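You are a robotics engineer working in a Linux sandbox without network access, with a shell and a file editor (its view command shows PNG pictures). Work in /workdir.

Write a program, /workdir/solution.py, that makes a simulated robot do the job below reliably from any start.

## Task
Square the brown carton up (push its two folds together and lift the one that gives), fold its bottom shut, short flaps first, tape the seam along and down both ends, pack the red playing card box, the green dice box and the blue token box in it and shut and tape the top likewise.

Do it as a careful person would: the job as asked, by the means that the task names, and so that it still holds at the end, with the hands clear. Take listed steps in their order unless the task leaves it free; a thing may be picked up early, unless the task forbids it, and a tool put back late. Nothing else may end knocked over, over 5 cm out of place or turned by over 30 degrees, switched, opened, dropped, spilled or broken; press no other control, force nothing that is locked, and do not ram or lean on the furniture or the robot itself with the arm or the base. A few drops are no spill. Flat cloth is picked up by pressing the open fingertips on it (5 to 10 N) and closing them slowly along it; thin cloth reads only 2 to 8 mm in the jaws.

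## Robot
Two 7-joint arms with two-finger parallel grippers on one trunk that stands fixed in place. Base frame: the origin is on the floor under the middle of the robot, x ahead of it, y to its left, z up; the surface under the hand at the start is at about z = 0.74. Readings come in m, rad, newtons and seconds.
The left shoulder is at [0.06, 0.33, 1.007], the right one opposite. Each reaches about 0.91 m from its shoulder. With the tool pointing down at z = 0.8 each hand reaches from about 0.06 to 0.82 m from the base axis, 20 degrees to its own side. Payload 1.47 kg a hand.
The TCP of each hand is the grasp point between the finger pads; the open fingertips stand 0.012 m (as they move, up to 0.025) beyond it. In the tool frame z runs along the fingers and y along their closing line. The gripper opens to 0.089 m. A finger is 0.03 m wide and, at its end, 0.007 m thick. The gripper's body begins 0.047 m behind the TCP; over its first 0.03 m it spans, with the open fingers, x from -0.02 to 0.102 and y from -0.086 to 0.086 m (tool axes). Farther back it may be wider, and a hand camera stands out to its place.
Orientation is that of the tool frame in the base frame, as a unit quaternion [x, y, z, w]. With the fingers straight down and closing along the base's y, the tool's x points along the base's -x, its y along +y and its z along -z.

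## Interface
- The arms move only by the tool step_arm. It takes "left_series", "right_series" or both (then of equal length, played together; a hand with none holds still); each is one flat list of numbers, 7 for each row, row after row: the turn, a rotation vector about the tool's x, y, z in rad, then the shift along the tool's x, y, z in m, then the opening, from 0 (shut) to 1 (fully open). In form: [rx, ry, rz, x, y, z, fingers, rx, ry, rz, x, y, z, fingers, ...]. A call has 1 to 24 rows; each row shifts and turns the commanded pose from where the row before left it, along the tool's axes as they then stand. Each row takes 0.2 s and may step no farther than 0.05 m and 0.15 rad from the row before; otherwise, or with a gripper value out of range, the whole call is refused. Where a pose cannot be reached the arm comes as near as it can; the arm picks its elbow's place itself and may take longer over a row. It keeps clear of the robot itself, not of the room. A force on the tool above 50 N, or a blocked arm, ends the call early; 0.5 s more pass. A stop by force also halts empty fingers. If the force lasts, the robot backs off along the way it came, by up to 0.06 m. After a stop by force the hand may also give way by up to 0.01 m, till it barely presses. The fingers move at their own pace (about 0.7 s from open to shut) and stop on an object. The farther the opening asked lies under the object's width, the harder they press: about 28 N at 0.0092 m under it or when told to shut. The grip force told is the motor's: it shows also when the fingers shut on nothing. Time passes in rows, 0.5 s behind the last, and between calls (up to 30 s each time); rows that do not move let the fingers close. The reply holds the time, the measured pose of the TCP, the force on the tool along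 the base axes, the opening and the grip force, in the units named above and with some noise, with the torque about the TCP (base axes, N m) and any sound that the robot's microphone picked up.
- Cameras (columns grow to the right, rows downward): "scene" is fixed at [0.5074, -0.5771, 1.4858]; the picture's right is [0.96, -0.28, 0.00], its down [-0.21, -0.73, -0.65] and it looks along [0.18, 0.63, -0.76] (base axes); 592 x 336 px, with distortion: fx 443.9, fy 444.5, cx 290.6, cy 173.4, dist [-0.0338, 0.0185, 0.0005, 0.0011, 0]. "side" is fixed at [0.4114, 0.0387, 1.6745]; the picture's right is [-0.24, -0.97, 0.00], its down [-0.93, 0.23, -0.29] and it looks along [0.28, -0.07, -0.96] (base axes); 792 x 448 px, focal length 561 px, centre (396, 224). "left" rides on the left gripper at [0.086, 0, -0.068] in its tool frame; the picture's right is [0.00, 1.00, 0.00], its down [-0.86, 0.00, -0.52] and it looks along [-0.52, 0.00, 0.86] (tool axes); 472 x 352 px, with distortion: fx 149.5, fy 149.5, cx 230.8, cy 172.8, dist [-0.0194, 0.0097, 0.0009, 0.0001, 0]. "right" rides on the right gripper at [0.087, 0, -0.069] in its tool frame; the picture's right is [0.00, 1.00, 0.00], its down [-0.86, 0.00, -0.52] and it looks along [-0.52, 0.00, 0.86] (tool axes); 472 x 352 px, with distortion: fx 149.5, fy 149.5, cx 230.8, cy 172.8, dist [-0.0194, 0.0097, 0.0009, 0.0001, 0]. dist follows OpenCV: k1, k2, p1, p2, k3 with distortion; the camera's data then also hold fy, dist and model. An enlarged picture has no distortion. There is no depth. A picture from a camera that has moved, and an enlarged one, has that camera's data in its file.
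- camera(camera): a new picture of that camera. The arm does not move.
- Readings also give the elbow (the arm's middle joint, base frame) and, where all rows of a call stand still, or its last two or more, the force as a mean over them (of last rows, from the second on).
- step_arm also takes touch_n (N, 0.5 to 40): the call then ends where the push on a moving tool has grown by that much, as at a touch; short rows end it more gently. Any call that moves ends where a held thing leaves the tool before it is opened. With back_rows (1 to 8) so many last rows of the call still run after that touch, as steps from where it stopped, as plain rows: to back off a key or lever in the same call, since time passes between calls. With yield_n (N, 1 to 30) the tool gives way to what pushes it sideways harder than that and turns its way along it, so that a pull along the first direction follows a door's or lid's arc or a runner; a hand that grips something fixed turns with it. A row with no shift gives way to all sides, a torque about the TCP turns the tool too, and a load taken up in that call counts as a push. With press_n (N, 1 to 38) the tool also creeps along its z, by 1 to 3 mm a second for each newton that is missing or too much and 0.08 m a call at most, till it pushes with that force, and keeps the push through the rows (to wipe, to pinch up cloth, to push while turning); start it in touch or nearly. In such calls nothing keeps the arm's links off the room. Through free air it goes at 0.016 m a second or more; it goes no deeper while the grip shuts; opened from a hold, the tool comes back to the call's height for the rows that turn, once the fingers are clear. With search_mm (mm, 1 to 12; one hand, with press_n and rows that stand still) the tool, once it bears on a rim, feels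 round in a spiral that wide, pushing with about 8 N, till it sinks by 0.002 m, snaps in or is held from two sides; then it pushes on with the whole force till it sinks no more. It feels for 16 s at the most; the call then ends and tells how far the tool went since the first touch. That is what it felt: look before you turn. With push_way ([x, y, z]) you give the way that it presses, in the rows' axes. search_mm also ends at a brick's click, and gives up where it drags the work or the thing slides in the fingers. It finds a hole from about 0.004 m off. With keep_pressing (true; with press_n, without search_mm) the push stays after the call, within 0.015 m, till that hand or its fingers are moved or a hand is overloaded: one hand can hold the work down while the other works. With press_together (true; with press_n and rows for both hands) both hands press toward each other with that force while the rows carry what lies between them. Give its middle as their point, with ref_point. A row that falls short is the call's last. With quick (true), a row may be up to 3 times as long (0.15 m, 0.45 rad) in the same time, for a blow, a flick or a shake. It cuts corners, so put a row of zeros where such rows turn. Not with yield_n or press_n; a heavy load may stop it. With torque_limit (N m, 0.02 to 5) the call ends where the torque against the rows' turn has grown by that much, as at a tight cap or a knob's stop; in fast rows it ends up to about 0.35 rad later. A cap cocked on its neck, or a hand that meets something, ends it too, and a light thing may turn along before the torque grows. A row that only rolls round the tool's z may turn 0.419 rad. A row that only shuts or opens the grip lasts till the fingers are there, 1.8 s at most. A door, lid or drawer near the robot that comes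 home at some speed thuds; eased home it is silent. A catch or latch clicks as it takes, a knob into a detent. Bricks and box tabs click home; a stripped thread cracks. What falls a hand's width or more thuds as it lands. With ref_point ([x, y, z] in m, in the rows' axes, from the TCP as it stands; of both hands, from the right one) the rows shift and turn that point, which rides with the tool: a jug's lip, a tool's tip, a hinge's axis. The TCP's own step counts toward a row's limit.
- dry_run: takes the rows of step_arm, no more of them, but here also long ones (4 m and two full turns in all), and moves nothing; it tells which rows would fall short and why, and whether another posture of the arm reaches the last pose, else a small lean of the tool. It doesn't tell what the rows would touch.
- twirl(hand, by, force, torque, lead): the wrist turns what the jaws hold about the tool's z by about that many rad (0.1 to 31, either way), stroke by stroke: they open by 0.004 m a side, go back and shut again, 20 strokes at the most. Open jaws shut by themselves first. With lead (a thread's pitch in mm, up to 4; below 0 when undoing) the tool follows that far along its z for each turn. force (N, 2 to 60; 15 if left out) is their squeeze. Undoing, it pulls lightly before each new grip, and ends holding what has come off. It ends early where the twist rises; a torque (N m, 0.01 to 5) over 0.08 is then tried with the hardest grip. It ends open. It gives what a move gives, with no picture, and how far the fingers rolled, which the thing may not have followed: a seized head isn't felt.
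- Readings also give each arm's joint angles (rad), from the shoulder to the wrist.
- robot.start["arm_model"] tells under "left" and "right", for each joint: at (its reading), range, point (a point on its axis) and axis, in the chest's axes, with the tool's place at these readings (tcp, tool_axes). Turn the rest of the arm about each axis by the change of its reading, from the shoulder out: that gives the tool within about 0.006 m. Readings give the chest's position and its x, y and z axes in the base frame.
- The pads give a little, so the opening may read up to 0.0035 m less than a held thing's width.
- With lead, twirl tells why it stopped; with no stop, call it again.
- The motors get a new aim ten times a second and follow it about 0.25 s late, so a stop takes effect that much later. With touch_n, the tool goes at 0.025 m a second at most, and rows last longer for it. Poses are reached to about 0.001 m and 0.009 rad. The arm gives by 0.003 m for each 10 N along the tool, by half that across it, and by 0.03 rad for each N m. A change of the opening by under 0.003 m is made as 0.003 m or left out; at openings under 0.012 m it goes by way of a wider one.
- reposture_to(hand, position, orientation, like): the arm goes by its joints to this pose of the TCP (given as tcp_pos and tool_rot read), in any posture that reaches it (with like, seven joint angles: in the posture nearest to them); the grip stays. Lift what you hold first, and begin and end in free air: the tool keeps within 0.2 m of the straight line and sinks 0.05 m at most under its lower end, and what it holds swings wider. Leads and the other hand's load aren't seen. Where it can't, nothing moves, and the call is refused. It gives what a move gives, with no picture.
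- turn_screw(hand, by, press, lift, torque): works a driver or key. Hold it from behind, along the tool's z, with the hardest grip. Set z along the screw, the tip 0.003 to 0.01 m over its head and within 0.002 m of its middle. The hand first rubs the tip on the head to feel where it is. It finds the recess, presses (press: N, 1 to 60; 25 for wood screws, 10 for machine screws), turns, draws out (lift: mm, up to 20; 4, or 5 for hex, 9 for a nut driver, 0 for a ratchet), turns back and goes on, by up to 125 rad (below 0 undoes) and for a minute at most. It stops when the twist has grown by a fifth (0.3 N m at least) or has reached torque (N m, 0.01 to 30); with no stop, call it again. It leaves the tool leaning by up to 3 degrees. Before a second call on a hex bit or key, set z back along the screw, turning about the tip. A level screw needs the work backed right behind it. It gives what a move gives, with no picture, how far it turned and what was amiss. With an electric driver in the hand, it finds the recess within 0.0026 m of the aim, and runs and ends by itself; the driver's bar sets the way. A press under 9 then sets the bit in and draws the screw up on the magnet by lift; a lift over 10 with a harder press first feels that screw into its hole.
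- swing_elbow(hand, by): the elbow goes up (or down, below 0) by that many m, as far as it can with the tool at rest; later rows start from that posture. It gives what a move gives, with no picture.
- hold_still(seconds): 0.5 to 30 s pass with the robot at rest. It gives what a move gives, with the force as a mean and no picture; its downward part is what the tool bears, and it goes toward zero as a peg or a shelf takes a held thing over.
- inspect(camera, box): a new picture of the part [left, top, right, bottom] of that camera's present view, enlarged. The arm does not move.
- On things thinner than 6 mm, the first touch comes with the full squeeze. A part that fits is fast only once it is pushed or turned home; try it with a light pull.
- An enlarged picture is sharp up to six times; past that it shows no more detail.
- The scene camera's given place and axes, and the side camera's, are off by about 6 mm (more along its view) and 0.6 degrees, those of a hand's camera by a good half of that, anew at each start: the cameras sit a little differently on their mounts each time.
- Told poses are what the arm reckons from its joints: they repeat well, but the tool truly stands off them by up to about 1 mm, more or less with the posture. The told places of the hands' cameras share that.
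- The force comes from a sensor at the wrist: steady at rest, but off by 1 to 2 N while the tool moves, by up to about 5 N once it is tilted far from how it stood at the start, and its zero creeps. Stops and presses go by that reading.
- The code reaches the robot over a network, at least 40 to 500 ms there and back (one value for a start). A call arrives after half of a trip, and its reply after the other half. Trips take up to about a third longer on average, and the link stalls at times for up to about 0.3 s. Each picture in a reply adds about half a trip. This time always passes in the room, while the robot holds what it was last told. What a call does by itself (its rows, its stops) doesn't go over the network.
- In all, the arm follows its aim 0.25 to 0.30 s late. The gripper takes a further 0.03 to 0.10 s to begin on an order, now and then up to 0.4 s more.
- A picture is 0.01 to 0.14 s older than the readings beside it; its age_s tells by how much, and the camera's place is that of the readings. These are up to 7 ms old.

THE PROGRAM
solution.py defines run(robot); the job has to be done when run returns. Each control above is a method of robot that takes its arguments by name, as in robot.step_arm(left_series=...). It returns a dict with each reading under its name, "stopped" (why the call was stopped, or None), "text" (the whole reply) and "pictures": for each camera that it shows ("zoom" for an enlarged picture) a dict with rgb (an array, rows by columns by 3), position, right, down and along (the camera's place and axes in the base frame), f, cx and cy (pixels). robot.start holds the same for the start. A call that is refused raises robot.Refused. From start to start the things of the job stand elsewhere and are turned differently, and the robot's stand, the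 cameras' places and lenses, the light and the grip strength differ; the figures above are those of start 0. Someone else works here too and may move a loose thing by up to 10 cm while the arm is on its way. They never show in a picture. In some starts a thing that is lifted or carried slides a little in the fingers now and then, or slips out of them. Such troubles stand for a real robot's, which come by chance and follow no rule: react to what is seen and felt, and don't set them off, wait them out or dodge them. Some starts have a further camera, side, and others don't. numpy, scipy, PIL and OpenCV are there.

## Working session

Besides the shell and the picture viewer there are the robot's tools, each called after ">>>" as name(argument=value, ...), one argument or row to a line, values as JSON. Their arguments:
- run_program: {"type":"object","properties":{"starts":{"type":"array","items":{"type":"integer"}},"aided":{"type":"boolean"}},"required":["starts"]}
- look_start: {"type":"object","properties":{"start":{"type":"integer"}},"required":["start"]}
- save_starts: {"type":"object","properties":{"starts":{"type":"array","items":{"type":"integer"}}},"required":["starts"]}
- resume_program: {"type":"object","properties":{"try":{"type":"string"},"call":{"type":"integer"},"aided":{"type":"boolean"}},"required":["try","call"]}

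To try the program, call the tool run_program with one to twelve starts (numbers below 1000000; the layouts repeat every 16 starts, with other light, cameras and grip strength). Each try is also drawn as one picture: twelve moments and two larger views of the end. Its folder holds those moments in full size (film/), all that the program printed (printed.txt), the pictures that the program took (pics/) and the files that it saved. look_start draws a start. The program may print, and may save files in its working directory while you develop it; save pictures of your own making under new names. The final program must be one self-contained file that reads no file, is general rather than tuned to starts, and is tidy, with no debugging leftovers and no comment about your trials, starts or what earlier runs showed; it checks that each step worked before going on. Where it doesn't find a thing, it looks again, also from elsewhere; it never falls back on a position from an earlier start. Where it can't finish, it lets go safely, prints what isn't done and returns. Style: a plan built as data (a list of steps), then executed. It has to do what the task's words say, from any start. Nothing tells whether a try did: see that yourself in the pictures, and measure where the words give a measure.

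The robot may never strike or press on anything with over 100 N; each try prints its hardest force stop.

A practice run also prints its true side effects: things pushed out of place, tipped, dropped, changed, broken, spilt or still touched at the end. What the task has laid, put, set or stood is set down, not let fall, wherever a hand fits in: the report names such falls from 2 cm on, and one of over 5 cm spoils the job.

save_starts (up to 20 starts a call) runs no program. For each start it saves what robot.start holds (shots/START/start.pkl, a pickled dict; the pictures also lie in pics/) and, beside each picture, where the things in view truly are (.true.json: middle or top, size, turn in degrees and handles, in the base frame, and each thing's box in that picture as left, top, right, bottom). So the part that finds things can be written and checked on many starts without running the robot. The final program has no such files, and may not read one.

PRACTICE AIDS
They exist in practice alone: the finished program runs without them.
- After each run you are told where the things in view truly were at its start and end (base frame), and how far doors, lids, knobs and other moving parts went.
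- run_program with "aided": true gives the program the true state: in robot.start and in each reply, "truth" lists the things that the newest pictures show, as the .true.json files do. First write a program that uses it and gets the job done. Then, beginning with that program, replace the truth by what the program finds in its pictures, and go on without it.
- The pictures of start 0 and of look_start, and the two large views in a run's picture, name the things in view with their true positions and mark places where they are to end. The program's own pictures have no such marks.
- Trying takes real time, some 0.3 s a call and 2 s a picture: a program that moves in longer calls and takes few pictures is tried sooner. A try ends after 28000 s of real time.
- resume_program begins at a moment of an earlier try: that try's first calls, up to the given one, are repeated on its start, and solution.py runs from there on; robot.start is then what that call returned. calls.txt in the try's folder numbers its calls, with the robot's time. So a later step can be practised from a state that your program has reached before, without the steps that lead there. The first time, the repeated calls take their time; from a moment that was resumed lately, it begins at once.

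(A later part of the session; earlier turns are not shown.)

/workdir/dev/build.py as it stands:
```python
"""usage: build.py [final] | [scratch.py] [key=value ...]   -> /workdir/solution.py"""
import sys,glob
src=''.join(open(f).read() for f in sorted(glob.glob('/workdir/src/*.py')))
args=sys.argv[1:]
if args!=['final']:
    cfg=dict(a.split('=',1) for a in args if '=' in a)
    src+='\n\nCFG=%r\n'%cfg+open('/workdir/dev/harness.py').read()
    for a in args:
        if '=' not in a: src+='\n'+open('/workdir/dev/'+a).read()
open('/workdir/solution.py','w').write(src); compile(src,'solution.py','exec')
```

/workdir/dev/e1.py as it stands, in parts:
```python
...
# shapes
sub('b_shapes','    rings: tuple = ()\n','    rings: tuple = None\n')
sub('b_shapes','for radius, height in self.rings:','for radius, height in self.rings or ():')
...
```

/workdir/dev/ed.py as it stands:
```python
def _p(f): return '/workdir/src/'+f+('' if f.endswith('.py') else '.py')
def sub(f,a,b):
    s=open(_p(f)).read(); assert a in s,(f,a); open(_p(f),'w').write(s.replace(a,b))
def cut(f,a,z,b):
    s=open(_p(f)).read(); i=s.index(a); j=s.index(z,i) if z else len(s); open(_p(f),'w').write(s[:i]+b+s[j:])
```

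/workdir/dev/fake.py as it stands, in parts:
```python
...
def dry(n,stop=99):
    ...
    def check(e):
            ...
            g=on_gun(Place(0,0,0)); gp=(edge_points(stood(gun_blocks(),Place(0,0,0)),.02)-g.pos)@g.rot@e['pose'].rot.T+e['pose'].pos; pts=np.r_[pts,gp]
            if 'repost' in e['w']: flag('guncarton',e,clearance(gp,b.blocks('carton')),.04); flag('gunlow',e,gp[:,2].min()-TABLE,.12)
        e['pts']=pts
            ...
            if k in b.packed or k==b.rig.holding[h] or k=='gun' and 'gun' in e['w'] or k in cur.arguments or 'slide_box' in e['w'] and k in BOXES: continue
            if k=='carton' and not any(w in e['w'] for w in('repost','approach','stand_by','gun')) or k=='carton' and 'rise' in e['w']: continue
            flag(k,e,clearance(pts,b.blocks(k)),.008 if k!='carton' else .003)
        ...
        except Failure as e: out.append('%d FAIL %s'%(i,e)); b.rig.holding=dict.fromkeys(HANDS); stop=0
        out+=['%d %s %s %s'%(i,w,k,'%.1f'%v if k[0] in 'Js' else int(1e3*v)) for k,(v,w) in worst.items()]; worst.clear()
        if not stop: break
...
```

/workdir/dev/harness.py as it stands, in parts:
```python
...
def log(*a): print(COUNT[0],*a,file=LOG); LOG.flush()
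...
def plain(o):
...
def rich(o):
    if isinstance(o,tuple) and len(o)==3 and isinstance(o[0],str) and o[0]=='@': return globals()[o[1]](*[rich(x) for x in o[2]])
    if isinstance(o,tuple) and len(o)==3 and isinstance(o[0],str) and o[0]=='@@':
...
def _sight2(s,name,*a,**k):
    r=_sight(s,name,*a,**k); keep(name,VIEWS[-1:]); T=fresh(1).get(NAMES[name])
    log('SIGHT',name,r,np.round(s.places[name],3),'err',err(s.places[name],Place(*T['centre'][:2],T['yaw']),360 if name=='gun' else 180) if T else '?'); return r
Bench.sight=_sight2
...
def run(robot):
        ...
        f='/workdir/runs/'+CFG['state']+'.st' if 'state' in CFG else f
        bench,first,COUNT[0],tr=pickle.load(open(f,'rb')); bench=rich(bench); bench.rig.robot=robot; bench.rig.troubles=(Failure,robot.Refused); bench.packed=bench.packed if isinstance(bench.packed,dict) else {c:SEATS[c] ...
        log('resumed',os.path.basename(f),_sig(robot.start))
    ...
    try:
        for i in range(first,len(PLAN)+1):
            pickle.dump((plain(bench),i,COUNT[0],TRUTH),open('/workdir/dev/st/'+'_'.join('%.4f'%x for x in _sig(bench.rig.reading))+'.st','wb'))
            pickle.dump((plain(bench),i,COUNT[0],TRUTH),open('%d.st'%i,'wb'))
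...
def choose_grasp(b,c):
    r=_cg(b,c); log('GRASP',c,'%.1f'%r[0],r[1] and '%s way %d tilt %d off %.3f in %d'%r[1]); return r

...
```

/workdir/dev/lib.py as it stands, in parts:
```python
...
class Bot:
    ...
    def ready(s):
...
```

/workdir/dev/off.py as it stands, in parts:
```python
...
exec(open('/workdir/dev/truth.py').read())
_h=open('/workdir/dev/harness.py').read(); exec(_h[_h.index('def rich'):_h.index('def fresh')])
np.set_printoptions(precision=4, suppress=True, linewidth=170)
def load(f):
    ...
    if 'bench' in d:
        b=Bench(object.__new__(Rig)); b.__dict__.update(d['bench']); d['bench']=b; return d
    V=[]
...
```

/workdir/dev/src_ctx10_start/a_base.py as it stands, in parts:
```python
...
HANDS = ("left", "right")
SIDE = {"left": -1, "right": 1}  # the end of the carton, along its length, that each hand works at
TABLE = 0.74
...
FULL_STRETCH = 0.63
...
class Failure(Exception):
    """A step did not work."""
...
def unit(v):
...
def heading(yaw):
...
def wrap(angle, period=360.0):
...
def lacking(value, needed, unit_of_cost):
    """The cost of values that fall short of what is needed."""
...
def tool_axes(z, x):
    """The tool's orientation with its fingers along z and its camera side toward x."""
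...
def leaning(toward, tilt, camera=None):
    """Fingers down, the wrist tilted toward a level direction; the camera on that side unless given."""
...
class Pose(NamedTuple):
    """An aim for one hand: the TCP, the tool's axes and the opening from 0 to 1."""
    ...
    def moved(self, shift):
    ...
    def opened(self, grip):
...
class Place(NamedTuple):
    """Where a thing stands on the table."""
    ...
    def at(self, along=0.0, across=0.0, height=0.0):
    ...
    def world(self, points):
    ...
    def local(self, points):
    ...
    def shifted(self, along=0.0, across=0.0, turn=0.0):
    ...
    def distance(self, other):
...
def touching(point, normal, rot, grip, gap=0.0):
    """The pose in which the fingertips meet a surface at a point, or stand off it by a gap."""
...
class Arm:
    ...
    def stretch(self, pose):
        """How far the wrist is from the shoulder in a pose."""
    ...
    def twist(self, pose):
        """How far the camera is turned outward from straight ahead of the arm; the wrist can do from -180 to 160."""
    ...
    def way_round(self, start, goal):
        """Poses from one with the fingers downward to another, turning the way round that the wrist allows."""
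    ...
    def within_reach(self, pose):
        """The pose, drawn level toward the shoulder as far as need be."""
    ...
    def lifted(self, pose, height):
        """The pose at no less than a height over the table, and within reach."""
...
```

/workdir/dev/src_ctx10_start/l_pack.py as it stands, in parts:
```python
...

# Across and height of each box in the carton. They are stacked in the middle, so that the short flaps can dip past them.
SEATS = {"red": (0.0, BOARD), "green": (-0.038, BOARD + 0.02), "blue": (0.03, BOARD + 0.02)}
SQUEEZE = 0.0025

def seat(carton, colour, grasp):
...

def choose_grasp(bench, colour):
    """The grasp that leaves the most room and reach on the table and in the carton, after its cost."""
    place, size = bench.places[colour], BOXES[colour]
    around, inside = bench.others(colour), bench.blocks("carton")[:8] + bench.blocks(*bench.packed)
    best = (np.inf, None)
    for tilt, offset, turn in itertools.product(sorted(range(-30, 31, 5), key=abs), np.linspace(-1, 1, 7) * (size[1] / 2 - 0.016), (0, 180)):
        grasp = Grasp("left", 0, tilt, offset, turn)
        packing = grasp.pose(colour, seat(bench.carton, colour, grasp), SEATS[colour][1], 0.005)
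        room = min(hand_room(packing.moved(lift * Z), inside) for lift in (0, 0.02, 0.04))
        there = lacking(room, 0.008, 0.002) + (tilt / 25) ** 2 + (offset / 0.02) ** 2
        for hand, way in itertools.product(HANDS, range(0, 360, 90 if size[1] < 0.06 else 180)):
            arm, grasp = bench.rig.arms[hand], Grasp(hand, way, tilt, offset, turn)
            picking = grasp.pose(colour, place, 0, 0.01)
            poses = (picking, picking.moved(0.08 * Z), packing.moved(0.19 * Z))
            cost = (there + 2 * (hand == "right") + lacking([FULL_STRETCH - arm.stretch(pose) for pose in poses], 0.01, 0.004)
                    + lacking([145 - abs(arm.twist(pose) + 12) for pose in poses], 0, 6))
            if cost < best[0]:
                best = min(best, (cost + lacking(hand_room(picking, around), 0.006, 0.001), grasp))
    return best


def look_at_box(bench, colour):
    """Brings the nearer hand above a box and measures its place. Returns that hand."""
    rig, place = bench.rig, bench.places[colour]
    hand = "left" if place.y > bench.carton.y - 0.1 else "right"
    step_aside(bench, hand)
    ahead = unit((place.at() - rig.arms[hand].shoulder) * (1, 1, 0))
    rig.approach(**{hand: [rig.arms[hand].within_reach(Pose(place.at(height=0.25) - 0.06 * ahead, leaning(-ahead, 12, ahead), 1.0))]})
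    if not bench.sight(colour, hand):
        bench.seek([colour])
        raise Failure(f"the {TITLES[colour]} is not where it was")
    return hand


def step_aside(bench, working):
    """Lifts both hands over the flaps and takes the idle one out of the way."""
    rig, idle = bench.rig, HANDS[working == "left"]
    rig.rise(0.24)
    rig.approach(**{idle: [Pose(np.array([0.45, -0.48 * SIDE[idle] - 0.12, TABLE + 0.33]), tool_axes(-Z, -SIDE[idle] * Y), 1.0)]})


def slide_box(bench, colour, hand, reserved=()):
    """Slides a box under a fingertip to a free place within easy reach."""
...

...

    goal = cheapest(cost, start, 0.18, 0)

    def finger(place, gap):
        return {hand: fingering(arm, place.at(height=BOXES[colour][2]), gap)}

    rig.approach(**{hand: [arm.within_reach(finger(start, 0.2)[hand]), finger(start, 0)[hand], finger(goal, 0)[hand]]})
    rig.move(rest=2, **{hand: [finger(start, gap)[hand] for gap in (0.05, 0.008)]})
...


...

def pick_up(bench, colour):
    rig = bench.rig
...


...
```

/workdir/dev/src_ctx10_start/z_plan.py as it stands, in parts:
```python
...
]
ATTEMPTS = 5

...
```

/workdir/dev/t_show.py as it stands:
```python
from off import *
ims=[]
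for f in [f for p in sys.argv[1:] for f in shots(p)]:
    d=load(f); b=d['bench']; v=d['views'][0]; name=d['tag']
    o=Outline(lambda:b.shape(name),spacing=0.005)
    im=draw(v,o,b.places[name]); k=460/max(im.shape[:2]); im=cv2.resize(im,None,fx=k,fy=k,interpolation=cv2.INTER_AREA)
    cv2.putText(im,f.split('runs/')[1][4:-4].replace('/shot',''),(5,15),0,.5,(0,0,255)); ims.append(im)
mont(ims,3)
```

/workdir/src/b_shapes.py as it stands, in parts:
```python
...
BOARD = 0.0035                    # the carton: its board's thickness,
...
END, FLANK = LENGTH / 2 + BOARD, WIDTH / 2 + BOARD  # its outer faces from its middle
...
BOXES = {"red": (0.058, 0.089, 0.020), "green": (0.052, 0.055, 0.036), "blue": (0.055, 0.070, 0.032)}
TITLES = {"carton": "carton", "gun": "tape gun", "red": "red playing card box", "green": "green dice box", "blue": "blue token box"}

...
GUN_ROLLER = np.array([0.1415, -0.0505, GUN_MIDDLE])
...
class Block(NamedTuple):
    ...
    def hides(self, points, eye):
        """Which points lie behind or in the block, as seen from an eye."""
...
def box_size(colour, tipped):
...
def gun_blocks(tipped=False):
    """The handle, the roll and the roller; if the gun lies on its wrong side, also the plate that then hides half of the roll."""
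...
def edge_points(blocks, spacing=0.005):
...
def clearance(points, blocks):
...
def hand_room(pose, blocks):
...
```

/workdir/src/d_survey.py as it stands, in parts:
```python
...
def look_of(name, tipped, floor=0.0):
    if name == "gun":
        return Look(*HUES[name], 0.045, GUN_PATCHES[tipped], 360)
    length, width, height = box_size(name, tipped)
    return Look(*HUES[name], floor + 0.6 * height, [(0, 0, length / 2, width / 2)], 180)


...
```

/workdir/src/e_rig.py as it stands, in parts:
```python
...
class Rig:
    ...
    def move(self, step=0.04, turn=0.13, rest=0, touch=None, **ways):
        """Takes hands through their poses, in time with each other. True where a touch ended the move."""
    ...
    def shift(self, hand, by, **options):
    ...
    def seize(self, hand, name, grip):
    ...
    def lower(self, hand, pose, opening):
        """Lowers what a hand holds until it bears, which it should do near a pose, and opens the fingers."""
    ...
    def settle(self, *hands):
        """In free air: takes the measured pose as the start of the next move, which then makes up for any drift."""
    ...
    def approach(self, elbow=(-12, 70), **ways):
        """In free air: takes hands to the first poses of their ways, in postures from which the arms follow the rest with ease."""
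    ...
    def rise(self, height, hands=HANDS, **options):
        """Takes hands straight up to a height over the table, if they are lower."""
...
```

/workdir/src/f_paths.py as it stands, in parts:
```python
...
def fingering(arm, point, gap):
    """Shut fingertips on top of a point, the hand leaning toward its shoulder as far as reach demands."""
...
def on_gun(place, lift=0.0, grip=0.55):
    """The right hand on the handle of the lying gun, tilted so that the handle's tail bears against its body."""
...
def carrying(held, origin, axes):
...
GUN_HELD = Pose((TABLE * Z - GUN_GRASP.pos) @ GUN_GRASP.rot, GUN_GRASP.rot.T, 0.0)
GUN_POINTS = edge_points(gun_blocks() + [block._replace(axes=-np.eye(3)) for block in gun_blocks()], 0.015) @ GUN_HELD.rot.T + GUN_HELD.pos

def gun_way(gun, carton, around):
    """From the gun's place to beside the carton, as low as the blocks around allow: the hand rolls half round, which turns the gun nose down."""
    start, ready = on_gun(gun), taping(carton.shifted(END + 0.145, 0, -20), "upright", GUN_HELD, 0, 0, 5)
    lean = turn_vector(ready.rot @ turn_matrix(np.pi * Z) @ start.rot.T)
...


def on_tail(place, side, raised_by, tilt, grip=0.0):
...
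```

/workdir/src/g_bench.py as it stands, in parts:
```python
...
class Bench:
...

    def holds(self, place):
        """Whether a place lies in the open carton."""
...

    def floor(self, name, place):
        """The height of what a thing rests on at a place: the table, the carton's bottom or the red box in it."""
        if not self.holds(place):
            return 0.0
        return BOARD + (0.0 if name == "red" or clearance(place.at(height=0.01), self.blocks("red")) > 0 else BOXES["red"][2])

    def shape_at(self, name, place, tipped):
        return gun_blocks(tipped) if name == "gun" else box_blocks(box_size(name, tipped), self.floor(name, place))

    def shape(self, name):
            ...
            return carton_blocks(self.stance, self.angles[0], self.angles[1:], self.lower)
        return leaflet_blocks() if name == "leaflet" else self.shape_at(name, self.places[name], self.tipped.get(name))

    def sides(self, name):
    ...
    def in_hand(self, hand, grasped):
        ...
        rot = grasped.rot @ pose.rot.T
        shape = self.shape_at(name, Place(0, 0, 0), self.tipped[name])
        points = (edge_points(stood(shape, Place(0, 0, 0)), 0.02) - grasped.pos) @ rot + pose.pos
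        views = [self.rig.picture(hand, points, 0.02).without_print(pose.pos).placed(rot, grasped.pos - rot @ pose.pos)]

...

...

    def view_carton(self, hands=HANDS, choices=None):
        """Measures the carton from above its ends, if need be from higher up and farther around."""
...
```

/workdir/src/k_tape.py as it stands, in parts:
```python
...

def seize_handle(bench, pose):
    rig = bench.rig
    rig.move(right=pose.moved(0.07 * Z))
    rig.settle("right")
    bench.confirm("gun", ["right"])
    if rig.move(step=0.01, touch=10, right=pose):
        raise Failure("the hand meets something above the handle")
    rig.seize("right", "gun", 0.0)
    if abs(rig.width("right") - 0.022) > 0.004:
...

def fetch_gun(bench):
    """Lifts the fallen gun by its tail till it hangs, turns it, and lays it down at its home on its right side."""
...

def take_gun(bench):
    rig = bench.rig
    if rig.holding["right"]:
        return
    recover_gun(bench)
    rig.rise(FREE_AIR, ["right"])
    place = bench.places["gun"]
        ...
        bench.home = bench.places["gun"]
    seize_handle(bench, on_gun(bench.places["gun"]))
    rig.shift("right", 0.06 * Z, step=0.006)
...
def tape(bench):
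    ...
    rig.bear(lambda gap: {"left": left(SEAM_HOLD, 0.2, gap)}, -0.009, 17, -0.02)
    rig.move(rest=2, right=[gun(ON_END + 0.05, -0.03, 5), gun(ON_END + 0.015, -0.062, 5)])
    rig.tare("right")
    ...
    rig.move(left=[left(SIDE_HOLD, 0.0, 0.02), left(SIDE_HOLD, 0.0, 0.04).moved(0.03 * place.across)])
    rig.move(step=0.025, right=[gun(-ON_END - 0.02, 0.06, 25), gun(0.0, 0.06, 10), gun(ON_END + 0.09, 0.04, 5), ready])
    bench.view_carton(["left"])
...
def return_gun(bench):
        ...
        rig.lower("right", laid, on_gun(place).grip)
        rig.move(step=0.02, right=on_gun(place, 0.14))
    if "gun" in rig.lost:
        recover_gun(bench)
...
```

```bash
cd /workdir/dev; cat > e2.py <<'E'
from ed import *
sub('f_paths','edge_points(gun_blocks() + [block._replace(axes=-np.eye(3)) for block in gun_blocks()], 0.015)','edge_points([block._replace(rings=None) for block in gun_blocks()], 0.015)')
sub('b_shapes','''TITLES = {"carton": "carton", "gun": "tape gun", "red": "red playing card box", "green": "green dice box", "blue": "blue token box"}''',
'''TITLES = {"carton": "carton", "gun": "tape gun", "tail": "tape gun's handle",
          "red": "red playing card box", "green": "green dice box", "blue": "blue token box"}''')
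cut('g_bench','    def holds(self','    def shape_at','''    def floor(self, name, place):
        """The height of what a thing rests on at a place: the table, the carton's bottom or the red box in its middle."""
        along, across, _ = abs(self.carton.local(place.at()))
        if self.stance != "upright" or along > END or across > FLANK:
            return 0.0
        return SEATS[name][1] if name in SEATS and along < 0.04 else BOARD

''')
sub('g_bench','self.tipped[name])\n        points','self.tipped.get(name))\n        points')
cut('l_pack','# Across and height','SQUEEZE = ','')
sub('b_shapes','TITLES = {','''# Across and height of each box in the carton. They are stacked in the middle, so that the short flaps can dip past them.
SEATS = {"red": (0.0, BOARD), "green": (-0.038, BOARD + 0.02), "blue": (0.03, BOARD + 0.02)}
TITLES = {''')
sub('k_tape','def seize_handle(bench, pose):','def seize_handle(bench, name, pose):')
sub('k_tape','rig.seize("right", "gun", 0.0)','rig.seize("right", name, 0.0)')
sub('k_tape','seize_handle(bench, on_gun(','seize_handle(bench, "gun", on_gun(')
cut('k_tape','def fetch_gun','def take_gun','''def hang_gun(bench):
    """Lifts the fallen gun by the tail of its handle, which pivots in the fingers till the gun hangs."""
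    rig, arm, side = bench.rig, bench.rig.arms["right"], -1 if bench.tipped["gun"] else 1

    def lifting(angle, grip=0.0):
        return on_tail(bench.places["gun"], side, angle, 0, grip)

    step_aside(bench, "right")
    rig.approach(right=[arm.lifted(lifting(0, 0.45), 0.24), lifting(0), arm.within_reach(lifting(90))])
    if not bench.sight("gun", "right"):
        raise Failure("the tape gun is not where it was")
    seize_handle(bench, "tail", lifting(0, 0.45))
    rig.move(step=0.012, right=[arm.within_reach(lifting(angle)) for angle in range(15, 91, 15)])


def lay_gun(bench):
    """Sets the nose of the hanging gun down at its home, and lowers the handle so that the gun lies on its right side."""
    rig, arm = bench.rig, bench.rig.arms["right"]
    laying = [on_tail(bench.home.shifted(-0.06), 1, angle, 46) for angle in range(90, 0, -15)]
    passing = np.linspace(rig.aim["right"].pos, laying[0].pos) * (1, 1, 0) + (TABLE + 0.08) * Z
    height = 0.37 if clearance(passing, bench.blocks("carton")) > 0.12 else 0.33 + bench.top
    rig.rise(height, ["right"], step=0.015)
    rig.move(step=0.02, turn=0.08, right=arm.way_round(rig.aim["right"], arm.lifted(laying[0], height)) + [laying[0].moved(0.03 * Z)])
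    rig.move(step=0.004, touch=2, right=laying[0])
    slack = rig.aim["right"].pos - laying[0].pos
    rig.move(step=0.008, right=[pose.moved(slack) for pose in laying])
    rig.lower("right", on_tail(bench.home, 1, 0, 46), 0.55)
    rig.move(step=0.02, right=on_gun(bench.home, 0.14))
    bench.places["gun"] = bench.home


def recover_gun(bench):
    """Sees to it that a gun that has left the fingers lies at its home again."""
    for _ in range(3):
        if bench.rig.holding["right"]:
            lay_gun(bench)
        if not bench.sight("gun", "right"):
            bench.seek(["gun"])
        place, home = bench.places["gun"], bench.home
        if not bench.tipped["gun"] and place.distance(home) < 0.035 and abs(wrap(place.yaw - home.yaw)) < 20:
            return
        hang_gun(bench)
    raise Failure("the tape gun does not lie at its home")


''')
sub('k_tape','''    if rig.holding["right"]:
        return
    recover_gun(bench)
''','''    if rig.holding["right"] == "gun":
        return
    if "gun" in rig.lost:
        recover_gun(bench)
''')
sub('k_tape','''    if rig.holding["right"]:
        bench.places["gun"] = place
''','''    if rig.holding["right"] == "gun":
        bench.places["gun"] = place
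''')
sub('k_tape','''        rig.move(step=0.02, right=on_gun(place, 0.14))
    if "gun" in''','''        rig.lost.discard("gun")
        rig.move(step=0.02, right=on_gun(place, 0.14))
    if "gun" in''')
sub('z_plan','''        if name == "gun":
            return_gun(bench)
        else:
            return_box(bench, name)''','''        if name in BOXES:
            return_box(bench, name)
        else:
            return_gun(bench)''')
sub('z_plan','ATTEMPTS = 5','ATTEMPTS = 6')
# pack
cut('l_pack','def choose_grasp','def step_aside','''def choose_grasp(bench, colour):
    """The grasp that leaves the most room, reach and view where a box lies and in the carton, after its cost."""
    place, size = bench.places[colour], box_size(colour, bench.tipped.get(colour))
    floor, walls = bench.floor(colour, place), bench.blocks("carton")[:8]
    around, inside = bench.others(colour), walls + bench.blocks(*bench.packed)
    lid = place.world([(x * size[0], y * size[1], floor + size[2]) for x in (-0.4, 0, 0.4) for y in (-0.4, 0, 0.4)])
    best = (np.inf, None)
    for tilt, offset, turn in itertools.product(sorted(range(-30, 31, 5), key=abs), np.linspace(-1, 1, 7) * (size[1] / 2 - 0.016), (0, 180)):
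        grasp = Grasp("left", size, 0, tilt, offset, turn)
        packing = grasp.pose(seat(bench.carton, colour, grasp), SEATS[colour][1], 0.005)
        room = min(hand_room(packing.moved(lift * Z), inside) for lift in (0, 0.02, 0.04))
        there = lacking(room, 0.008, 0.002) + (tilt / 25) ** 2 + (offset / 0.02) ** 2
        for hand, way in itertools.product(HANDS, range(0, 360, 90 if size[1] < 0.06 else 180)):
            arm, grasp = bench.rig.arms[hand], Grasp(hand, size, way, tilt, offset, turn)
            picking = grasp.pose(place, floor, 0.01)
            poses = (picking, picking.moved(0.08 * Z), packing.moved(0.19 * Z))
            cost = (there + 2 * (hand == "right") + lacking([FULL_STRETCH - arm.stretch(pose) for pose in poses], 0.01, 0.004)
                    + lacking([145 - abs(arm.twist(pose) + 12) for pose in poses], 0, 6))
            if cost < best[0]:
                eye = picking.pos + 0.06 * Z + picking.rot @ bench.rig.lens[hand].position
                in_view = 1 - np.any([block.hides(lid, eye) for block in walls], 0).mean()
                room = min(hand_room(picking.moved(lift * Z), around) for lift in (0, 0.04, 0.08))
                best = min(best, (cost + lacking(room, 0.006, 0.001) + lacking(in_view, 0.9, 0.08), grasp))
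    return best


def look_at_box(bench, colour):
    """Brings the nearer hand above a box and measures its place. Returns that hand."""
    rig = bench.rig
    for _ in range(2):
        place = bench.places[colour]
        hand = "left" if place.y > bench.carton.y - 0.1 else "right"
        step_aside(bench, hand)
        ahead = unit((place.at() - rig.arms[hand].shoulder) * (1, 1, 0))
        rig.approach(**{hand: [rig.arms[hand].within_reach(Pose(place.at(height=0.25) - 0.06 * ahead, leaning(-ahead, 12, ahead), 1.0))]})
        if bench.sight(colour, hand):
            return hand
        bench.seek([colour])
    raise Failure(f"the {TITLES[colour]} is not where it seemed to be")


''')
cut('l_pack','    def finger(place, gap):','    rig.approach(**{hand: [arm.within_reach(finger','''    height, plain = box_size(colour, bench.tipped.get(colour))[2], fingering(arm, start.at(), 0).rot
    leans = [plain] + [leaning(heading(yaw), 35, plain[:, 0]) for yaw in range(0, 360, 45)]

    def lean_cost(rot):
        poses = [touching(place.at(height=height), Z, rot, 0.0, gap) for place in (start, goal) for gap in (0, 0.04, 0.08)]
        return lacking([hand_room(pose, around) for pose in poses], 0.01, 0.002) + lacking(FULL_STRETCH, arm.stretch(poses[1]), 0.002)

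    lean = min(leans, key=lean_cost)

    def finger(place, gap):
        return {hand: touching(place.at(height=height), Z, lean, 0.0, gap)}

''')
sub('l_pack','0.18, 0)\n\n    height, plain','0.18, 0)\n    height, plain')
cut('l_pack','def pick_up','','''def find_grasp(bench, colour):
    """A good grasp for a box, which is slid to a better place if need be. None if it has fallen into the carton and cannot be moved."""
    for _ in range(3):
        looking = look_at_box(bench, colour)
        cost, grasp = choose_grasp(bench, colour)
        if cost < 12 + 6 * bench.attempt:
            return grasp
        if bench.floor(colour, bench.places[colour]):
            return grasp if cost < 50 else None
        slide_box(bench, colour, looking)
    raise Failure(f"the {TITLES[colour]} cannot be grasped")


def pick_up(bench, colour):
    rig, grasp, hand, place = bench.rig, bench.grasp, bench.grasp.hand, bench.places[colour]
    floor = bench.floor(colour, place)
    step_aside(bench, hand)
    above = rig.arms[hand].within_reach(grasp.pose(place, 0.21, 0.015))
    over = grasp.pose(seat(bench.carton, colour, grasp), 0.2)
    rig.approach(**{hand: [above, grasp.pose(place), above, *rig.arms[hand].way_round(above, over)]})
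    rig.move(**{hand: grasp.pose(place, floor + 0.06, 0.015)})
    rig.settle(hand)
    bench.confirm(colour, [hand])
    if rig.move(step=0.01, touch=6, **{hand: grasp.pose(place, floor, 0.01)}):
        raise Failure(f"the hand meets something at the {TITLES[colour]}")
    rig.seize(hand, colour, grasp.pose(place, floor, -SQUEEZE).grip)
    rig.shift(hand, 0.06 * Z, step=0.008)
    rig.move(**{hand: above.opened(rig.aim[hand].grip)})


def set_in(bench, colour):
    rig, grasp, hand, floor = bench.rig, bench.grasp, bench.grasp.hand, SEATS[colour][1]
    over = grasp.pose(seat(bench.carton, colour, grasp), 0.2, -SQUEEZE)
    rig.approach(**{hand: [rig.arms[hand].within_reach(over), over.moved(-0.18 * Z)]})
    if not bench.sight_carton([hand]) and not bench.sight_carton():
        raise Failure("the carton is not under the hand")
    held, goal = bench.in_hand(hand, grasp.pose(Place(0, 0, 0))), seat(bench.carton, colour, grasp)
    seated = carrying(held, goal.at(height=floor), goal.axes)
    rig.move(step=0.025, **{hand: [seated.moved((height - floor) * Z) for height in (0.175, 0.105)]})
    rig.lower(hand, seated, over.grip + 0.17)
    bench.places[colour] = goal
    rig.shift(hand, 0.06 * Z, step=0.015)
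    rig.rise(0.22, [hand])
    if not bench.sight(colour, hand, (0.015, 0.04)):
        bench.view_carton()
        if not any(bench.sight(colour, hand, (0.04,)) for hand in HANDS):
            raise Failure(f"the {TITLES[colour]} is not to be seen in the carton")


def pack(bench, colour):
    if colour not in bench.rig.holding.values():
        if colour in bench.rig.lost:
            bench.view_carton(choices=dict.fromkeys((NEAR, RIGHT, FAR, LEFT), range(-70, 41, 5)))
        bench.grasp = find_grasp(bench, colour)
        if bench.grasp:
            pick_up(bench, colour)
    if bench.grasp:
        set_in(bench, colour)
    bench.packed.append(colour)


def return_box(bench, colour):
    rig, grasp, place = bench.rig, bench.grasp, bench.places[colour]
    laid = grasp.pose(place, bench.floor(colour, place), -SQUEEZE)
    rig.approach(**{grasp.hand: [rig.arms[grasp.hand].lifted(laid, 0.24), laid]})
    rig.move(**{grasp.hand: laid.moved(0.045 * Z)})
    rig.lower(grasp.hand, laid, laid.grip + 0.25)
    rig.rise(0.24, [grasp.hand])
''')
s=open('/workdir/src/l_pack.py').read(); i=s.index('def step_aside'); j=s.index('def slide_box'); sa=s[i:j]; open('/workdir/src/l_pack.py','w').write(s[:i]+s[j:])
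sub('g_bench','    def view_carton(self','''    def step_aside(self, working):
        """Lifts both hands over the flaps and takes the idle one out of the way."""
        idle = HANDS[working == "left"]
        self.rig.rise(0.24)
        self.rig.approach(**{idle: [Pose(np.array([0.45, -0.48 * SIDE[idle] - 0.12, TABLE + 0.33]), tool_axes(-Z, -SIDE[idle] * Y), 1.0)]})

    def view_carton(self''')
for f in('l_pack','k_tape'): sub(f,'step_aside(bench, ','bench.step_aside(')
h=open('harness.py').read()
h=h.replace("bench.packed=bench.packed if isinstance(bench.packed,dict) else {c:SEATS[c][1] for c in bench.packed};","bench.packed=list(bench.packed); bench.rig.__dict__.setdefault('lost',set()); bench.__dict__.setdefault('home',bench.places.get('gun'));")
h=h.replace("'%s way %d tilt %d off %.3f in %d'%r[1]","'%s %s way %d tilt %d off %.3f in %d'%r[1]")
h=h.replace("return globals()[o[1]](*[rich(x) for x in o[2]])","return None if o[1]=='Grasp' and len(o[2])<6 else globals()[o[1]](*[rich(x) for x in o[2]])")
h=h.replace("log('SIGHT',name,r,","log('SIGHT',name,r,'tipped'*bool(s.tipped.get(name)),")
h=h.replace("    try:\n        for i in range(first","    try:\n        if 'before' in globals(): before(bench)\n        for i in range(first")
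open('harness.py','w').write(h)
o=open('off.py').read().replace("b.__dict__.update(d['bench']);","b.__dict__.update(d['bench']); b.rig.lost=set();"); open('off.py','w').write(o)
E
python e2.py; cat all.sh; sed -n '/def spread_flaps/,$p' ../src/j_fold.py; cat sights.py; time bash all.sh
```

```text
export OMP_NUM_THREADS=1; cd /workdir/dev; python fake.py 0 1 2 3 4 5 6 7 $@ > /tmp/a.txt 2>&1 & python fake.py 8 9 10 11 12 13 14 15 $@ > /tmp/b.txt 2>&1; wait; cat /tmp/a.txt /tmp/b.txt | cut -c1-330
def spread_flaps(bench):
    """Bends the long flaps outward to make room for a hand."""
    if bend_flaps(bench, (NEAR, FAR), partial(on_long_flaps, face=-1, tilt=20), -110, -56).max() > -42:
        raise Failure("a long flap is still in the way")
"""sights.py pattern : re-run sight on saved shots"""
from off import *
E={}; _s=spot; C=[0,0]; _r=Outline.refine
def spot(*a):
    r=_s(*a); C[0]=r[1]; return r
def rf(*a):
    r=_r(*a); C[1]=r.support; return r
Outline.refine=rf; import off; off.spot=spot
for f in [f for p in sys.argv[1:] for f in shots(p) if f[:-4].split('_')[-1] in NAMES]:
    d=load(f); b=d['bench']; v=d['views'][0]; name=d['tag']; T=d['T'].get(NAMES[name])
    if not T or isinstance(b.packed,list): continue
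    true=Place(*T['centre'][:2],T['yaw'])
    if b.places[name].distance(true)>.06: continue
    b.places[name]=true.shifted(.004,.003); b.rig.picture=lambda *a:v
    ok=b.sight(name,v.hand,(.025,)); e=1e3*b.places[name].distance(true); ey=abs(wrap(b.places[name].yaw-true.yaw,{'gun':360,'green':90}.get(name,180)))
    if not ok or e>7 or ey>4 or C[0]<.24: print(f.split('runs/')[1],ok,'%.1f %.1f'%(e,ey),np.round(C,2))
    E.setdefault((name,name in b.packed),[]).append([e,*C])
for k,r in E.items(): r=np.array(r); print(k,len(r),'median',np.round(np.median(r,0),2),'min',np.round(r.min(0),2))
L0 [  0.51  -0.18 -82.8 ] t587 rep 6 4 squareL armcarton -8 | 9 repostR gunlow 57 | 9 tapeR J7 0.0 | 21 repostR gunlow 57 | 21 tapeR J7 0.0
L1 [  0.45  -0.21 -76.8 ] t590 rep 6 4 squareL armcarton -8 | 9 tapeR J7 0.1 | 21 tapeR J7 0.1
L2 [  0.49  -0.15 -76.8 ] t606 rep 8 4 squareL armcarton -8 | 21 repostR gunlow 57 | 21 tapeR J7 0.0
L3 [  0.46  -0.28 -84.  ] t613 rep 4 4 squareL armcarton -8 | 9 tapeR J7 0.1 | 10 repostR gunlow 57 | 21 repostR gunlow 57 | 21 tapeR J7 0.0
L4 [  0.46  -0.16 -74.4 ] t578 rep 7 4 squareL armcarton -8 | 9 tapeR J7 0.1
L5 [  0.46  -0.31 -88.8 ] t616 rep 7 4 squareL armcarton -8 | 9 tapeR J7 0.0 | 16 pick_uR blue 7 | 21 tapeR J7 0.1
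L6 [  0.46  -0.27 -84.  ] t619 rep 7 4 squareL armcarton -8 | 9 tapeR J7 0.0 | 21 tapeR J7 0.1
L7 [  0.45  -0.28 -84.  ] t664 rep 8 4 squareL armcarton -8 | 4 squareL green 7 | 9 repostR gunlow 57 | 9 tapeR J7 0.0 | 15 pick_uR green 5 | 21 repostR gunlow 57 | 21 tapeR J7 0.0
L8 [  0.49  -0.27 -87.6 ] t617 rep 7 4 squareL armcarton -8 | 9 tapeR J7 0.1
L9 [  0.49  -0.22 -84.  ] t609 rep 8 4 squareL armcarton -8 | 9 repostR gunlow 57 | 9 tapeR J7 0.0 | 10 repostR gunlow 57 | 21 repostR gunlow 57 | 21 tapeR J7 0.0 | 22 repostR gunlow 57
L10 [  0.47  -0.26 -84.  ] t621 rep 4 4 squareL armcarton -8 | 9 tapeR J7 0.1 | 14 riseL arms 16 | 21 repostR gunlow 57 | 21 tapeR J7 0.0
L11 [  0.46  -0.25 -81.6 ] t626 rep 8 4 squareL armcarton -8 | 8 take_gR J7 0.0 | 9 tapeR J7 0.0 | 9 repostR gunlow 57 | 20 take_gR J7 0.0 | 21 tapeR J7 0.0 | 21 repostR gunlow 57
L12 [  0.46  -0.21 -78.  ] t604 rep 10 4 squareL armcarton -8 | 8 seizeR armcarton -5 | 8 take_gR J7 0.0 | 9 tapeR J7 0.0 | 9 repostR gunlow 57 | 10 repostR gunlow 57 | 20 take_gR J7 0.0 | 21 tapeR J7 0.0 | 21 repostR gunlow 57 | 22 repostR gunlow 57
L13 [  0.45  -0.24 -79.2 ] t613 rep 6 4 squareL armcarton -8 | 9 repostR gunlow 57 | 9 tapeR J7 0.0 | 21 repostR gunlow 57 | 21 tapeR J7 0.0
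L14 [  0.45  -0.21 -76.8 ] t603 rep 6 4 squareL armcarton -8 | 9 repostR gunlow 57 | 9 tapeR J7 0.0 | 21 tapeR J7 0.0
L15 [  0.51  -0.18 -84.  ] t610 rep 12 4 squareL armcarton -8 | 9 repostR gunlow 57 | 9 tapeR J7 0.0 | 10 repostR gunlow 57 | 10 riseR sw- -38.6 | 21 repostR gunlow 57 | 21 tapeR J7 0.0 | 22 repostR gunlow 57 | 22 riseR sw- -38.6
real	2m29.141s
user	4m50.293s
sys	0m0.660s
```

```bash
cd /workdir/dev; cat > t_j7.py <<'E'
from fake import *
import fake
for n in [int(a) for a in sys.argv[1:]]:
    LOGS.clear(); dry(n,11); last=None; out=[]
    for e in LOGS:
        if e['h']=='right' and e['w'].startswith(('take_gun','tape','return')):
            p=e['pose']; r=p.pos+p.rot@(GUN_HELD.pos+GUN_HELD.rot@GUN_ROLLER); out.append((e['w'],e['room'][6],r,e['sw']))
    for i in range(1,len(out)-1):
        if out[i][1]<.35 and out[i][1]<out[i-1][1]-1e-6 and out[i][1]<=out[i+1][1]+1e-6: print('  ',i,len(out),out[i][0],'%.2f'%out[i][1],np.round(out[i][2],2),'sw%.0f'%out[i][3])
E
python t_j7.py 0 11 12 | cut -c1-110
```

```text
L0 [  0.51  -0.18 -82.8 ] t252 rep 3 4 squareL armcarton -8 | 9 repostR gunlow 57 | 9 tapeR J7 0.0
   86 319 tape 0.24 [ 0.53 -0.34  0.87] sw30
   113 319 tape>roll_along 0.34 [ 0.53 -0.29  0.91] sw26
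   244 319 tape 0.03 [ 0.54 -0.38  0.94] sw35
L11 [  0.46  -0.25 -81.6 ] t262 rep 5 4 squareL armcarton -8 | 8 take_gR J7 0.0 | 9 tapeR J7 0.0 | 9 repostR g
   68 349 take_gun 0.00 [ 0.52 -0.47  0.81] sw10
   87 349 tape 0.18 [ 0.48 -0.42  0.87] sw63
   109 349 tape>roll_along 0.32 [ 0.47 -0.36  0.9 ] sw58
   114 349 tape>roll_along 0.28 [ 0.47 -0.37  0.91] sw60
   245 349 tape 0.04 [ 0.49 -0.46  0.94] sw69
   265 349 return_gun>approach>reposture 0.13 [ 0.49 -0.5   1.03] sw42
L12 [  0.46  -0.21 -78.  ] t258 rep 5 4 squareL armcarton -8 | 8 seizeR armcarton -5 | 8 take_gR J7 0.0 | 9 ta
   59 322 take_gun 0.00 [ 0.56 -0.38  0.81] sw2
   79 322 tape 0.18 [ 0.5  -0.37  0.87] sw52
   101 322 tape>roll_along 0.33 [ 0.49 -0.31  0.9 ] sw46
   106 322 tape>roll_along 0.28 [ 0.49 -0.32  0.91] sw48
   237 322 tape 0.02 [ 0.51 -0.41  0.94] sw58
```

```bash
cd /workdir/dev; cat > e3.py <<'E'
from ed import *
sub('f_paths','carton.shifted(END + 0.145, 0, -20)','carton.shifted(END + 0.135, 0, -32)')
sub('k_tape','gun(ON_END + 0.05, -0.03, 5)','gun(ON_END + 0.035, -0.04, 5)')
sub('k_tape','gun(0.0, 0.06, 10), gun(ON_END + 0.09, 0.04, 5), ready])','gun(0.0, 0.06, 10), ready.moved((bench.top - 0.02) * Z), ready])')
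E
python e3.py; sed -i "s/gp\[:,2\].min()-TABLE,.12)/gp[:,2].min()-TABLE,.05)/; s/if k=='carton' and not any/if k=='gun' and 'seize' in e['w']: continue\n            if k=='carton' and not any/; s/        out+=\['%d %s %s %s'%(i,w,k,/        if i==4: worst.pop('armcarton',0)\n        out+=['%d %s %s %s'%(i,w,k,/" fake.py; bash all.sh stop=11 r
```

```text
L0 [  0.51  -0.18 -82.8 ] t252 rep tapeR,tapeL 
L1 [  0.45  -0.21 -76.8 ] t250 rep rollR,take_gR,tapeL 
L2 [  0.49  -0.15 -76.8 ] t255 rep take_gR,tapeR,tapeL,tapeL,returnR 8 take_gR J7 0.0
L3 [  0.46  -0.28 -84.  ] t240 rep tapeL,returnR 
L4 [  0.46  -0.16 -74.4 ] t249 rep take_gR,tapeR,tapeL,returnR 
L5 [  0.46  -0.31 -88.8 ] t258 rep squareR,take_gR,tapeR,tapeL 
L6 [  0.46  -0.27 -84.  ] t254 rep fold_sR,take_gR,tapeL 
L7 [  0.45  -0.28 -84.  ] t305 rep make_rL,take_gR,tapeR,tapeL 4 squareL green 7
L8 [  0.49  -0.27 -87.6 ] t252 rep take_gR,tapeL,returnR 
L9 [  0.49  -0.22 -84.  ] t248 rep take_gR,tapeL 
L10 [  0.47  -0.26 -84.  ] t250 rep tapeL 
L11 [  0.46  -0.25 -81.6 ] t256 rep make_rR,take_gR,tapeR,tapeL,returnR 8 take_gR J7 0.0 | 9 repostR J7 0.1
L12 [  0.46  -0.21 -78.  ] t258 rep make_rR,take_gR,tapeR,tapeL,returnR 8 seizeR armcarton 4
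L13 [  0.45  -0.24 -79.2 ] t266 rep rollR,take_gR,tapeR,tapeL 
L14 [  0.45  -0.21 -76.8 ] t253 rep take_gR,tapeR,tapeL,returnR 8 take_gR J7 0.0 | 9 repostR J7 0.1
L15 [  0.51  -0.18 -84.  ] t264 rep make_rR,take_gR,tapeR,tapeL,returnR,returnR 
```

```bash
cd /workdir/dev; sed -i 's/END + 0.135, 0, -32/END + 0.135, 0, -42/' ../src/f_paths.py; bash all.sh stop=11 r
cat > x_lost.py <<'E'
def before(bench):
    rig=bench.rig; rig.lost.add('gun'); rig.settle(*HANDS); rig.aim['right']=rig.aim['right'].opened(0); COUNT[0]=120
E
python build.py x_lost.py tries=3 stop=11 state=059_start10/8
```

```text
L0 [  0.51  -0.18 -82.8 ] t256 rep tapeR,tapeL,returnR 
L1 [  0.45  -0.21 -76.8 ] t256 rep rollR,take_gR,tapeR,tapeL,returnR 
L2 [  0.49  -0.15 -76.8 ] t249 rep take_gR,tapeL,tapeL 
L3 [  0.46  -0.28 -84.  ] t240 rep tapeL,returnR 
L4 [  0.46  -0.16 -74.4 ] t250 rep take_gR,tapeR,tapeL,returnR 
L5 [  0.46  -0.31 -88.8 ] t258 rep squareR,take_gR,tapeR,tapeL 
L6 [  0.46  -0.27 -84.  ] t257 rep fold_sR,take_gR,tapeR,tapeL 
L7 [  0.45  -0.28 -84.  ] t305 rep make_rL,take_gR,tapeR,tapeL 4 squareL green 7
L8 [  0.49  -0.27 -87.6 ] t256 rep take_gR,tapeR,tapeL,returnR,returnR 
L9 [  0.49  -0.22 -84.  ] t254 rep take_gR,tapeR,tapeL 9 riseR J3 0.1
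L10 [  0.47  -0.26 -84.  ] t250 rep tapeL 
L11 [  0.46  -0.25 -81.6 ] t258 rep make_rR,take_gR,tapeR,tapeL,returnR,returnR 
L12 [  0.46  -0.21 -78.  ] t258 rep make_rR,take_gR,tapeR,tapeL,returnR 
L13 [  0.45  -0.24 -79.2 ] t267 rep rollR,take_gR,tapeR,tapeL 
L14 [  0.45  -0.21 -76.8 ] t255 rep take_gR,tapeR,tapeL,returnR,returnR 8 repostR armz 119
L15 [  0.51  -0.18 -84.  ] t261 rep make_rR,take_gR,tapeR,tapeL,returnR,returnR 
```

>>> resume_program(
  try="059_start10",
  call=120,
  aided=true,
)

```text
start 10: the program ran to its end; ended at 304 s after 28 calls; force stops 0; side effects: tt spool0 was pushed out of place; picture: runs/060_start10/film.png
truly, at the start (base frame, m): brown carton middle [0.502, -0.204, 0.742], turned -112.0 degrees; red playing card box middle [0.503, -0.025, 0.75], turned 31.0 degrees; brown carton inside top [0.465, -0.189, 0.813], turned -112.0 degrees; green dice box middle [0.72, -0.207, 0.758], turned 66.0 degrees; blue token box middle [0.663, -0.098, 0.756], turned 173.0 degrees; brown carton back bottom flap middle [0.374, -0.304, 0.751], turned to 0.0 degrees (shut 90.0, open 0.0); brown carton back wall middle [0.45, -0.334, 0.751], turned to 178.0 degrees (shut 90.0, open 0.0); brown carton right bottom flap middle [0.367, -0.333, 0.744], turned to -0.0 degrees (shut 90.0, open 0.0); brown carton right wall middle [0.439, -0.362, 0.744], turned to 2.0 degrees (shut 90.0, open 0.0); brown carton left bottom flap middle [0.441, -0.147, 0.748], turned to 0.0 degrees (shut 90.0, open 0.0); brown carton back top flap middle [0.525, -0.364, 0.751], turned to 0.0 degrees (shut 90.0, open 0.0); brown carton right top flap middle [0.511, -0.39, 0.744], turned to -0.0 degrees (shut 90.0, open 0.0); brown carton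 left wall middle [0.513, -0.176, 0.748], turned to 2.0 degrees (shut 90.0, open 0.0); brown carton front bottom flap middle [0.426, -0.174, 0.742], turned to 0.0 degrees (shut 90.0, open 0.0); brown carton front top flap middle [0.577, -0.234, 0.742], turned to 0.0 degrees (shut 90.0, open 0.0); brown carton left top flap middle [0.585, -0.205, 0.748], turned to 0.0 degrees (shut 90.0, open 0.0)
truly, at the end (base frame, m): brown carton middle [0.398, -0.272, 0.856], turned -82.0 degrees; red playing card box middle [0.503, -0.025, 0.75], turned 31.0 degrees; brown carton inside top [0.469, -0.262, 0.896], turned -82.0 degrees; green dice box middle [0.72, -0.207, 0.758], turned 66.0 degrees; blue token box middle [0.663, -0.098, 0.756], turned 173.0 degrees; valve spool middle [0.416, -0.833, 0.764], turned -98.0 degrees; red tape gun middle [0.474, -0.738, 0.769], turned 101.0 degrees; valve spool middle [0.376, -0.788, 0.752], turned -100.0 degrees; white washer middle [0.491, -0.773, 0.75], turned 0.0 degrees; faucet lever middle [0.569, -0.803, 0.771], turned -98.0 degrees; faucet lever middle [0.562, -0.854, 0.771], turned -98.0 degrees; white washer middle [0.523, -0.816, 0.75], turned -111.0 degrees; drip grate middle [0.34, -0.993, 0.747], turned -98.0 degrees
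truly, parts that move: brown carton back bottom flap turns from 90 (shut) to 0 (open) degrees: 0 at the start, 0 to 85.3 on the way, 42.7 at the end; brown carton back wall turns from 90 (shut) to 0 (open) degrees: 178 at the start, 45.2 to 178 on the way, 88 at the end; brown carton right bottom flap turns from 90 (shut) to 0 (open) degrees: -0 at the start, -0 to 167.1 on the way, 88.4 at the end; brown carton right wall turns from 90 (shut) to 0 (open) degrees: 2 at the start, 2 to 134.8 on the way, 92 at the end; brown carton left bottom flap turns from 90 (shut) to 0 (open) degrees: 0 at the start, 0 to 167.3 on the way, 88.7 at the end; brown carton back top flap turns from 90 (shut) to 0 (open) degrees: 0 at the start, -0.1 to 0.8 on the way, 0.8 at the end; brown carton right top flap turns from 90 (shut) to 0 (open) degrees: -0 at the start, -0 to -0 on the way, -0 at the end; brown carton left wall turns from 90 (shut) to 0 (open) degrees: 2 at the start, 2 to 134.8 on the way, 92 at the end
take the tape gun: the tape gun is not where it was
take the tape gun: the tape gun is not where it was
take the tape gun: the tape gun is not where it was
GAVE UP 8 take the tape gun
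8@120 t 304 real 142
```

```bash
cd /workdir/dev; sed -n 2,16p ../runs/060_start10/log.txt | cut -c1-200; python t_show.py '060_start10/shot_01[23]*'
```

```text
120 ===== 8 take the tape gun
122 SIGHT gun True tipped [  0.476  -0.736 100.686] err -0.3 2.6 -0.3
123 t254 take_gun>recover_gun>hang_gun L F[ 0.2  1.2 -0.8] w88.6/0 e1.3 sw-1 q[0.  1.4 1.5] 
124 t258 take_gun>recover_gun>hang_gun R F[0.  0.1 0.3] w0.0/20 e253.5 sw59 q[-0.9  1.8  0.9] 
125 t260 take_gun>recover_gun>hang_gun R F[-0.2  0.1  0.9] w39.9/0 e1.1 sw60 q[-1.   1.7  0.9] 
126 SIGHT gun True tipped [  0.476  -0.737 100.047] err 1.0 1.8 -1.0
127 t263 take_gun>recover_gun>hang_gun R F[0.2 0.1 0.9] w39.9/0 e1.0 sw61 q[-1.1  1.4  0.9] 
128 SIGHT gun True tipped [  0.47   -0.726 101.776] err -5.2 13.3 0.8
128 TROUBLE Failure('the tape gun is not where it was') confirm:1327<seize_handle:1649<hang_gun:1669<recover_gun:1699<take_gun:1708
129 t265 let_go>let_go>back_off L F[ 0.3  1.2 -1. ] w88.6/0 e0.2 sw-1 q[0.  1.4 1.5] R F[0.1 0.  0.4] w39.9/0 e0.8 sw61 q[-1.1  1.4  0.9] 
130 t269 let_go>let_go>back_off R F[0.1 0.2 0.8] w39.9/0 e0.5 sw59 q[-0.9  1.8  0.9] 
131 SIGHT gun True tipped [  0.473  -0.736 100.643] err -0.7 1.6 -0.4
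132 t273 take_gun>recover_gun>hang_gun L F[ 0.4  1.3 -1.1] w88.6/0 e0.3 sw-1 q[0.  1.4 1.5] 
133 t275 take_gun>recover_gun>hang_gun R F[-0.1  0.1  0.1] w39.9/0 e0.4 sw60 q[-0.9  1.7  0.9] 
135 SIGHT gun True tipped [ 0.477 -0.737 99.712] err 1.2 1.3 -1.3
```

View /workdir/m.png

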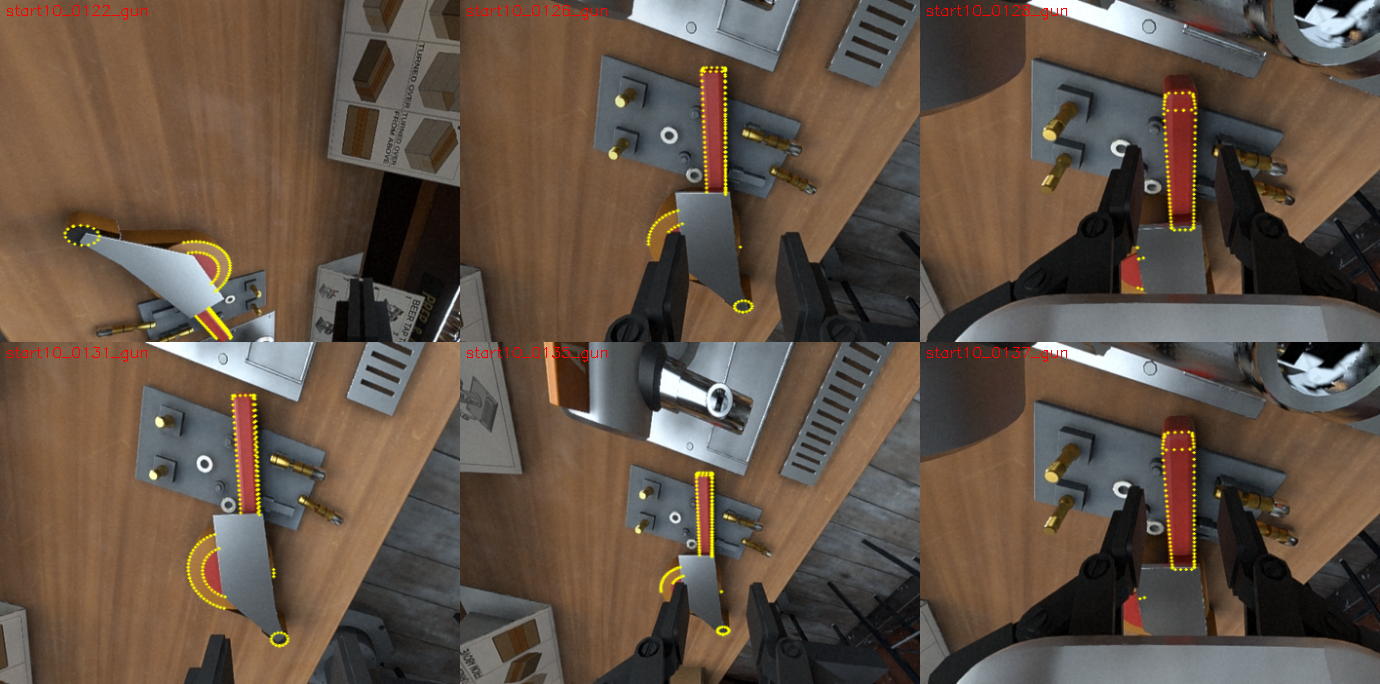

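```bash
cd /workdir/dev; cat > e4.py <<'E'
from ed import *
sub('k_tape','''    rig.move(right=pose.moved(0.07 * Z))
    rig.settle("right")
    bench.confirm("gun", ["right"])
''','')
sub('k_tape','''    seize_handle(bench, "gun", on_gun(bench.places["gun"]))''','''    rig.move(right=on_gun(bench.places["gun"], 0.07))
    bench.confirm("gun", ["right"])
    seize_handle(bench, "gun", on_gun(bench.places["gun"]))''')
sub('k_tape','''    rig = bench.rig
    if rig.move(step=0.01, touch=10''','''    rig = bench.rig
    rig.settle("right")
    if rig.move(step=0.01, touch=10''')
sub('k_tape','arm.lifted(lifting(0, 0.45), 0.24)','arm.lifted(lifting(0), 0.24)')
sub('k_tape','''    seize_handle(bench, "tail"''','''    seize_handle(bench, "tail"''')
E
python e4.py; python build.py x_lost.py tries=3 stop=11 state=059_start10/8
```

```text
(no output)
```

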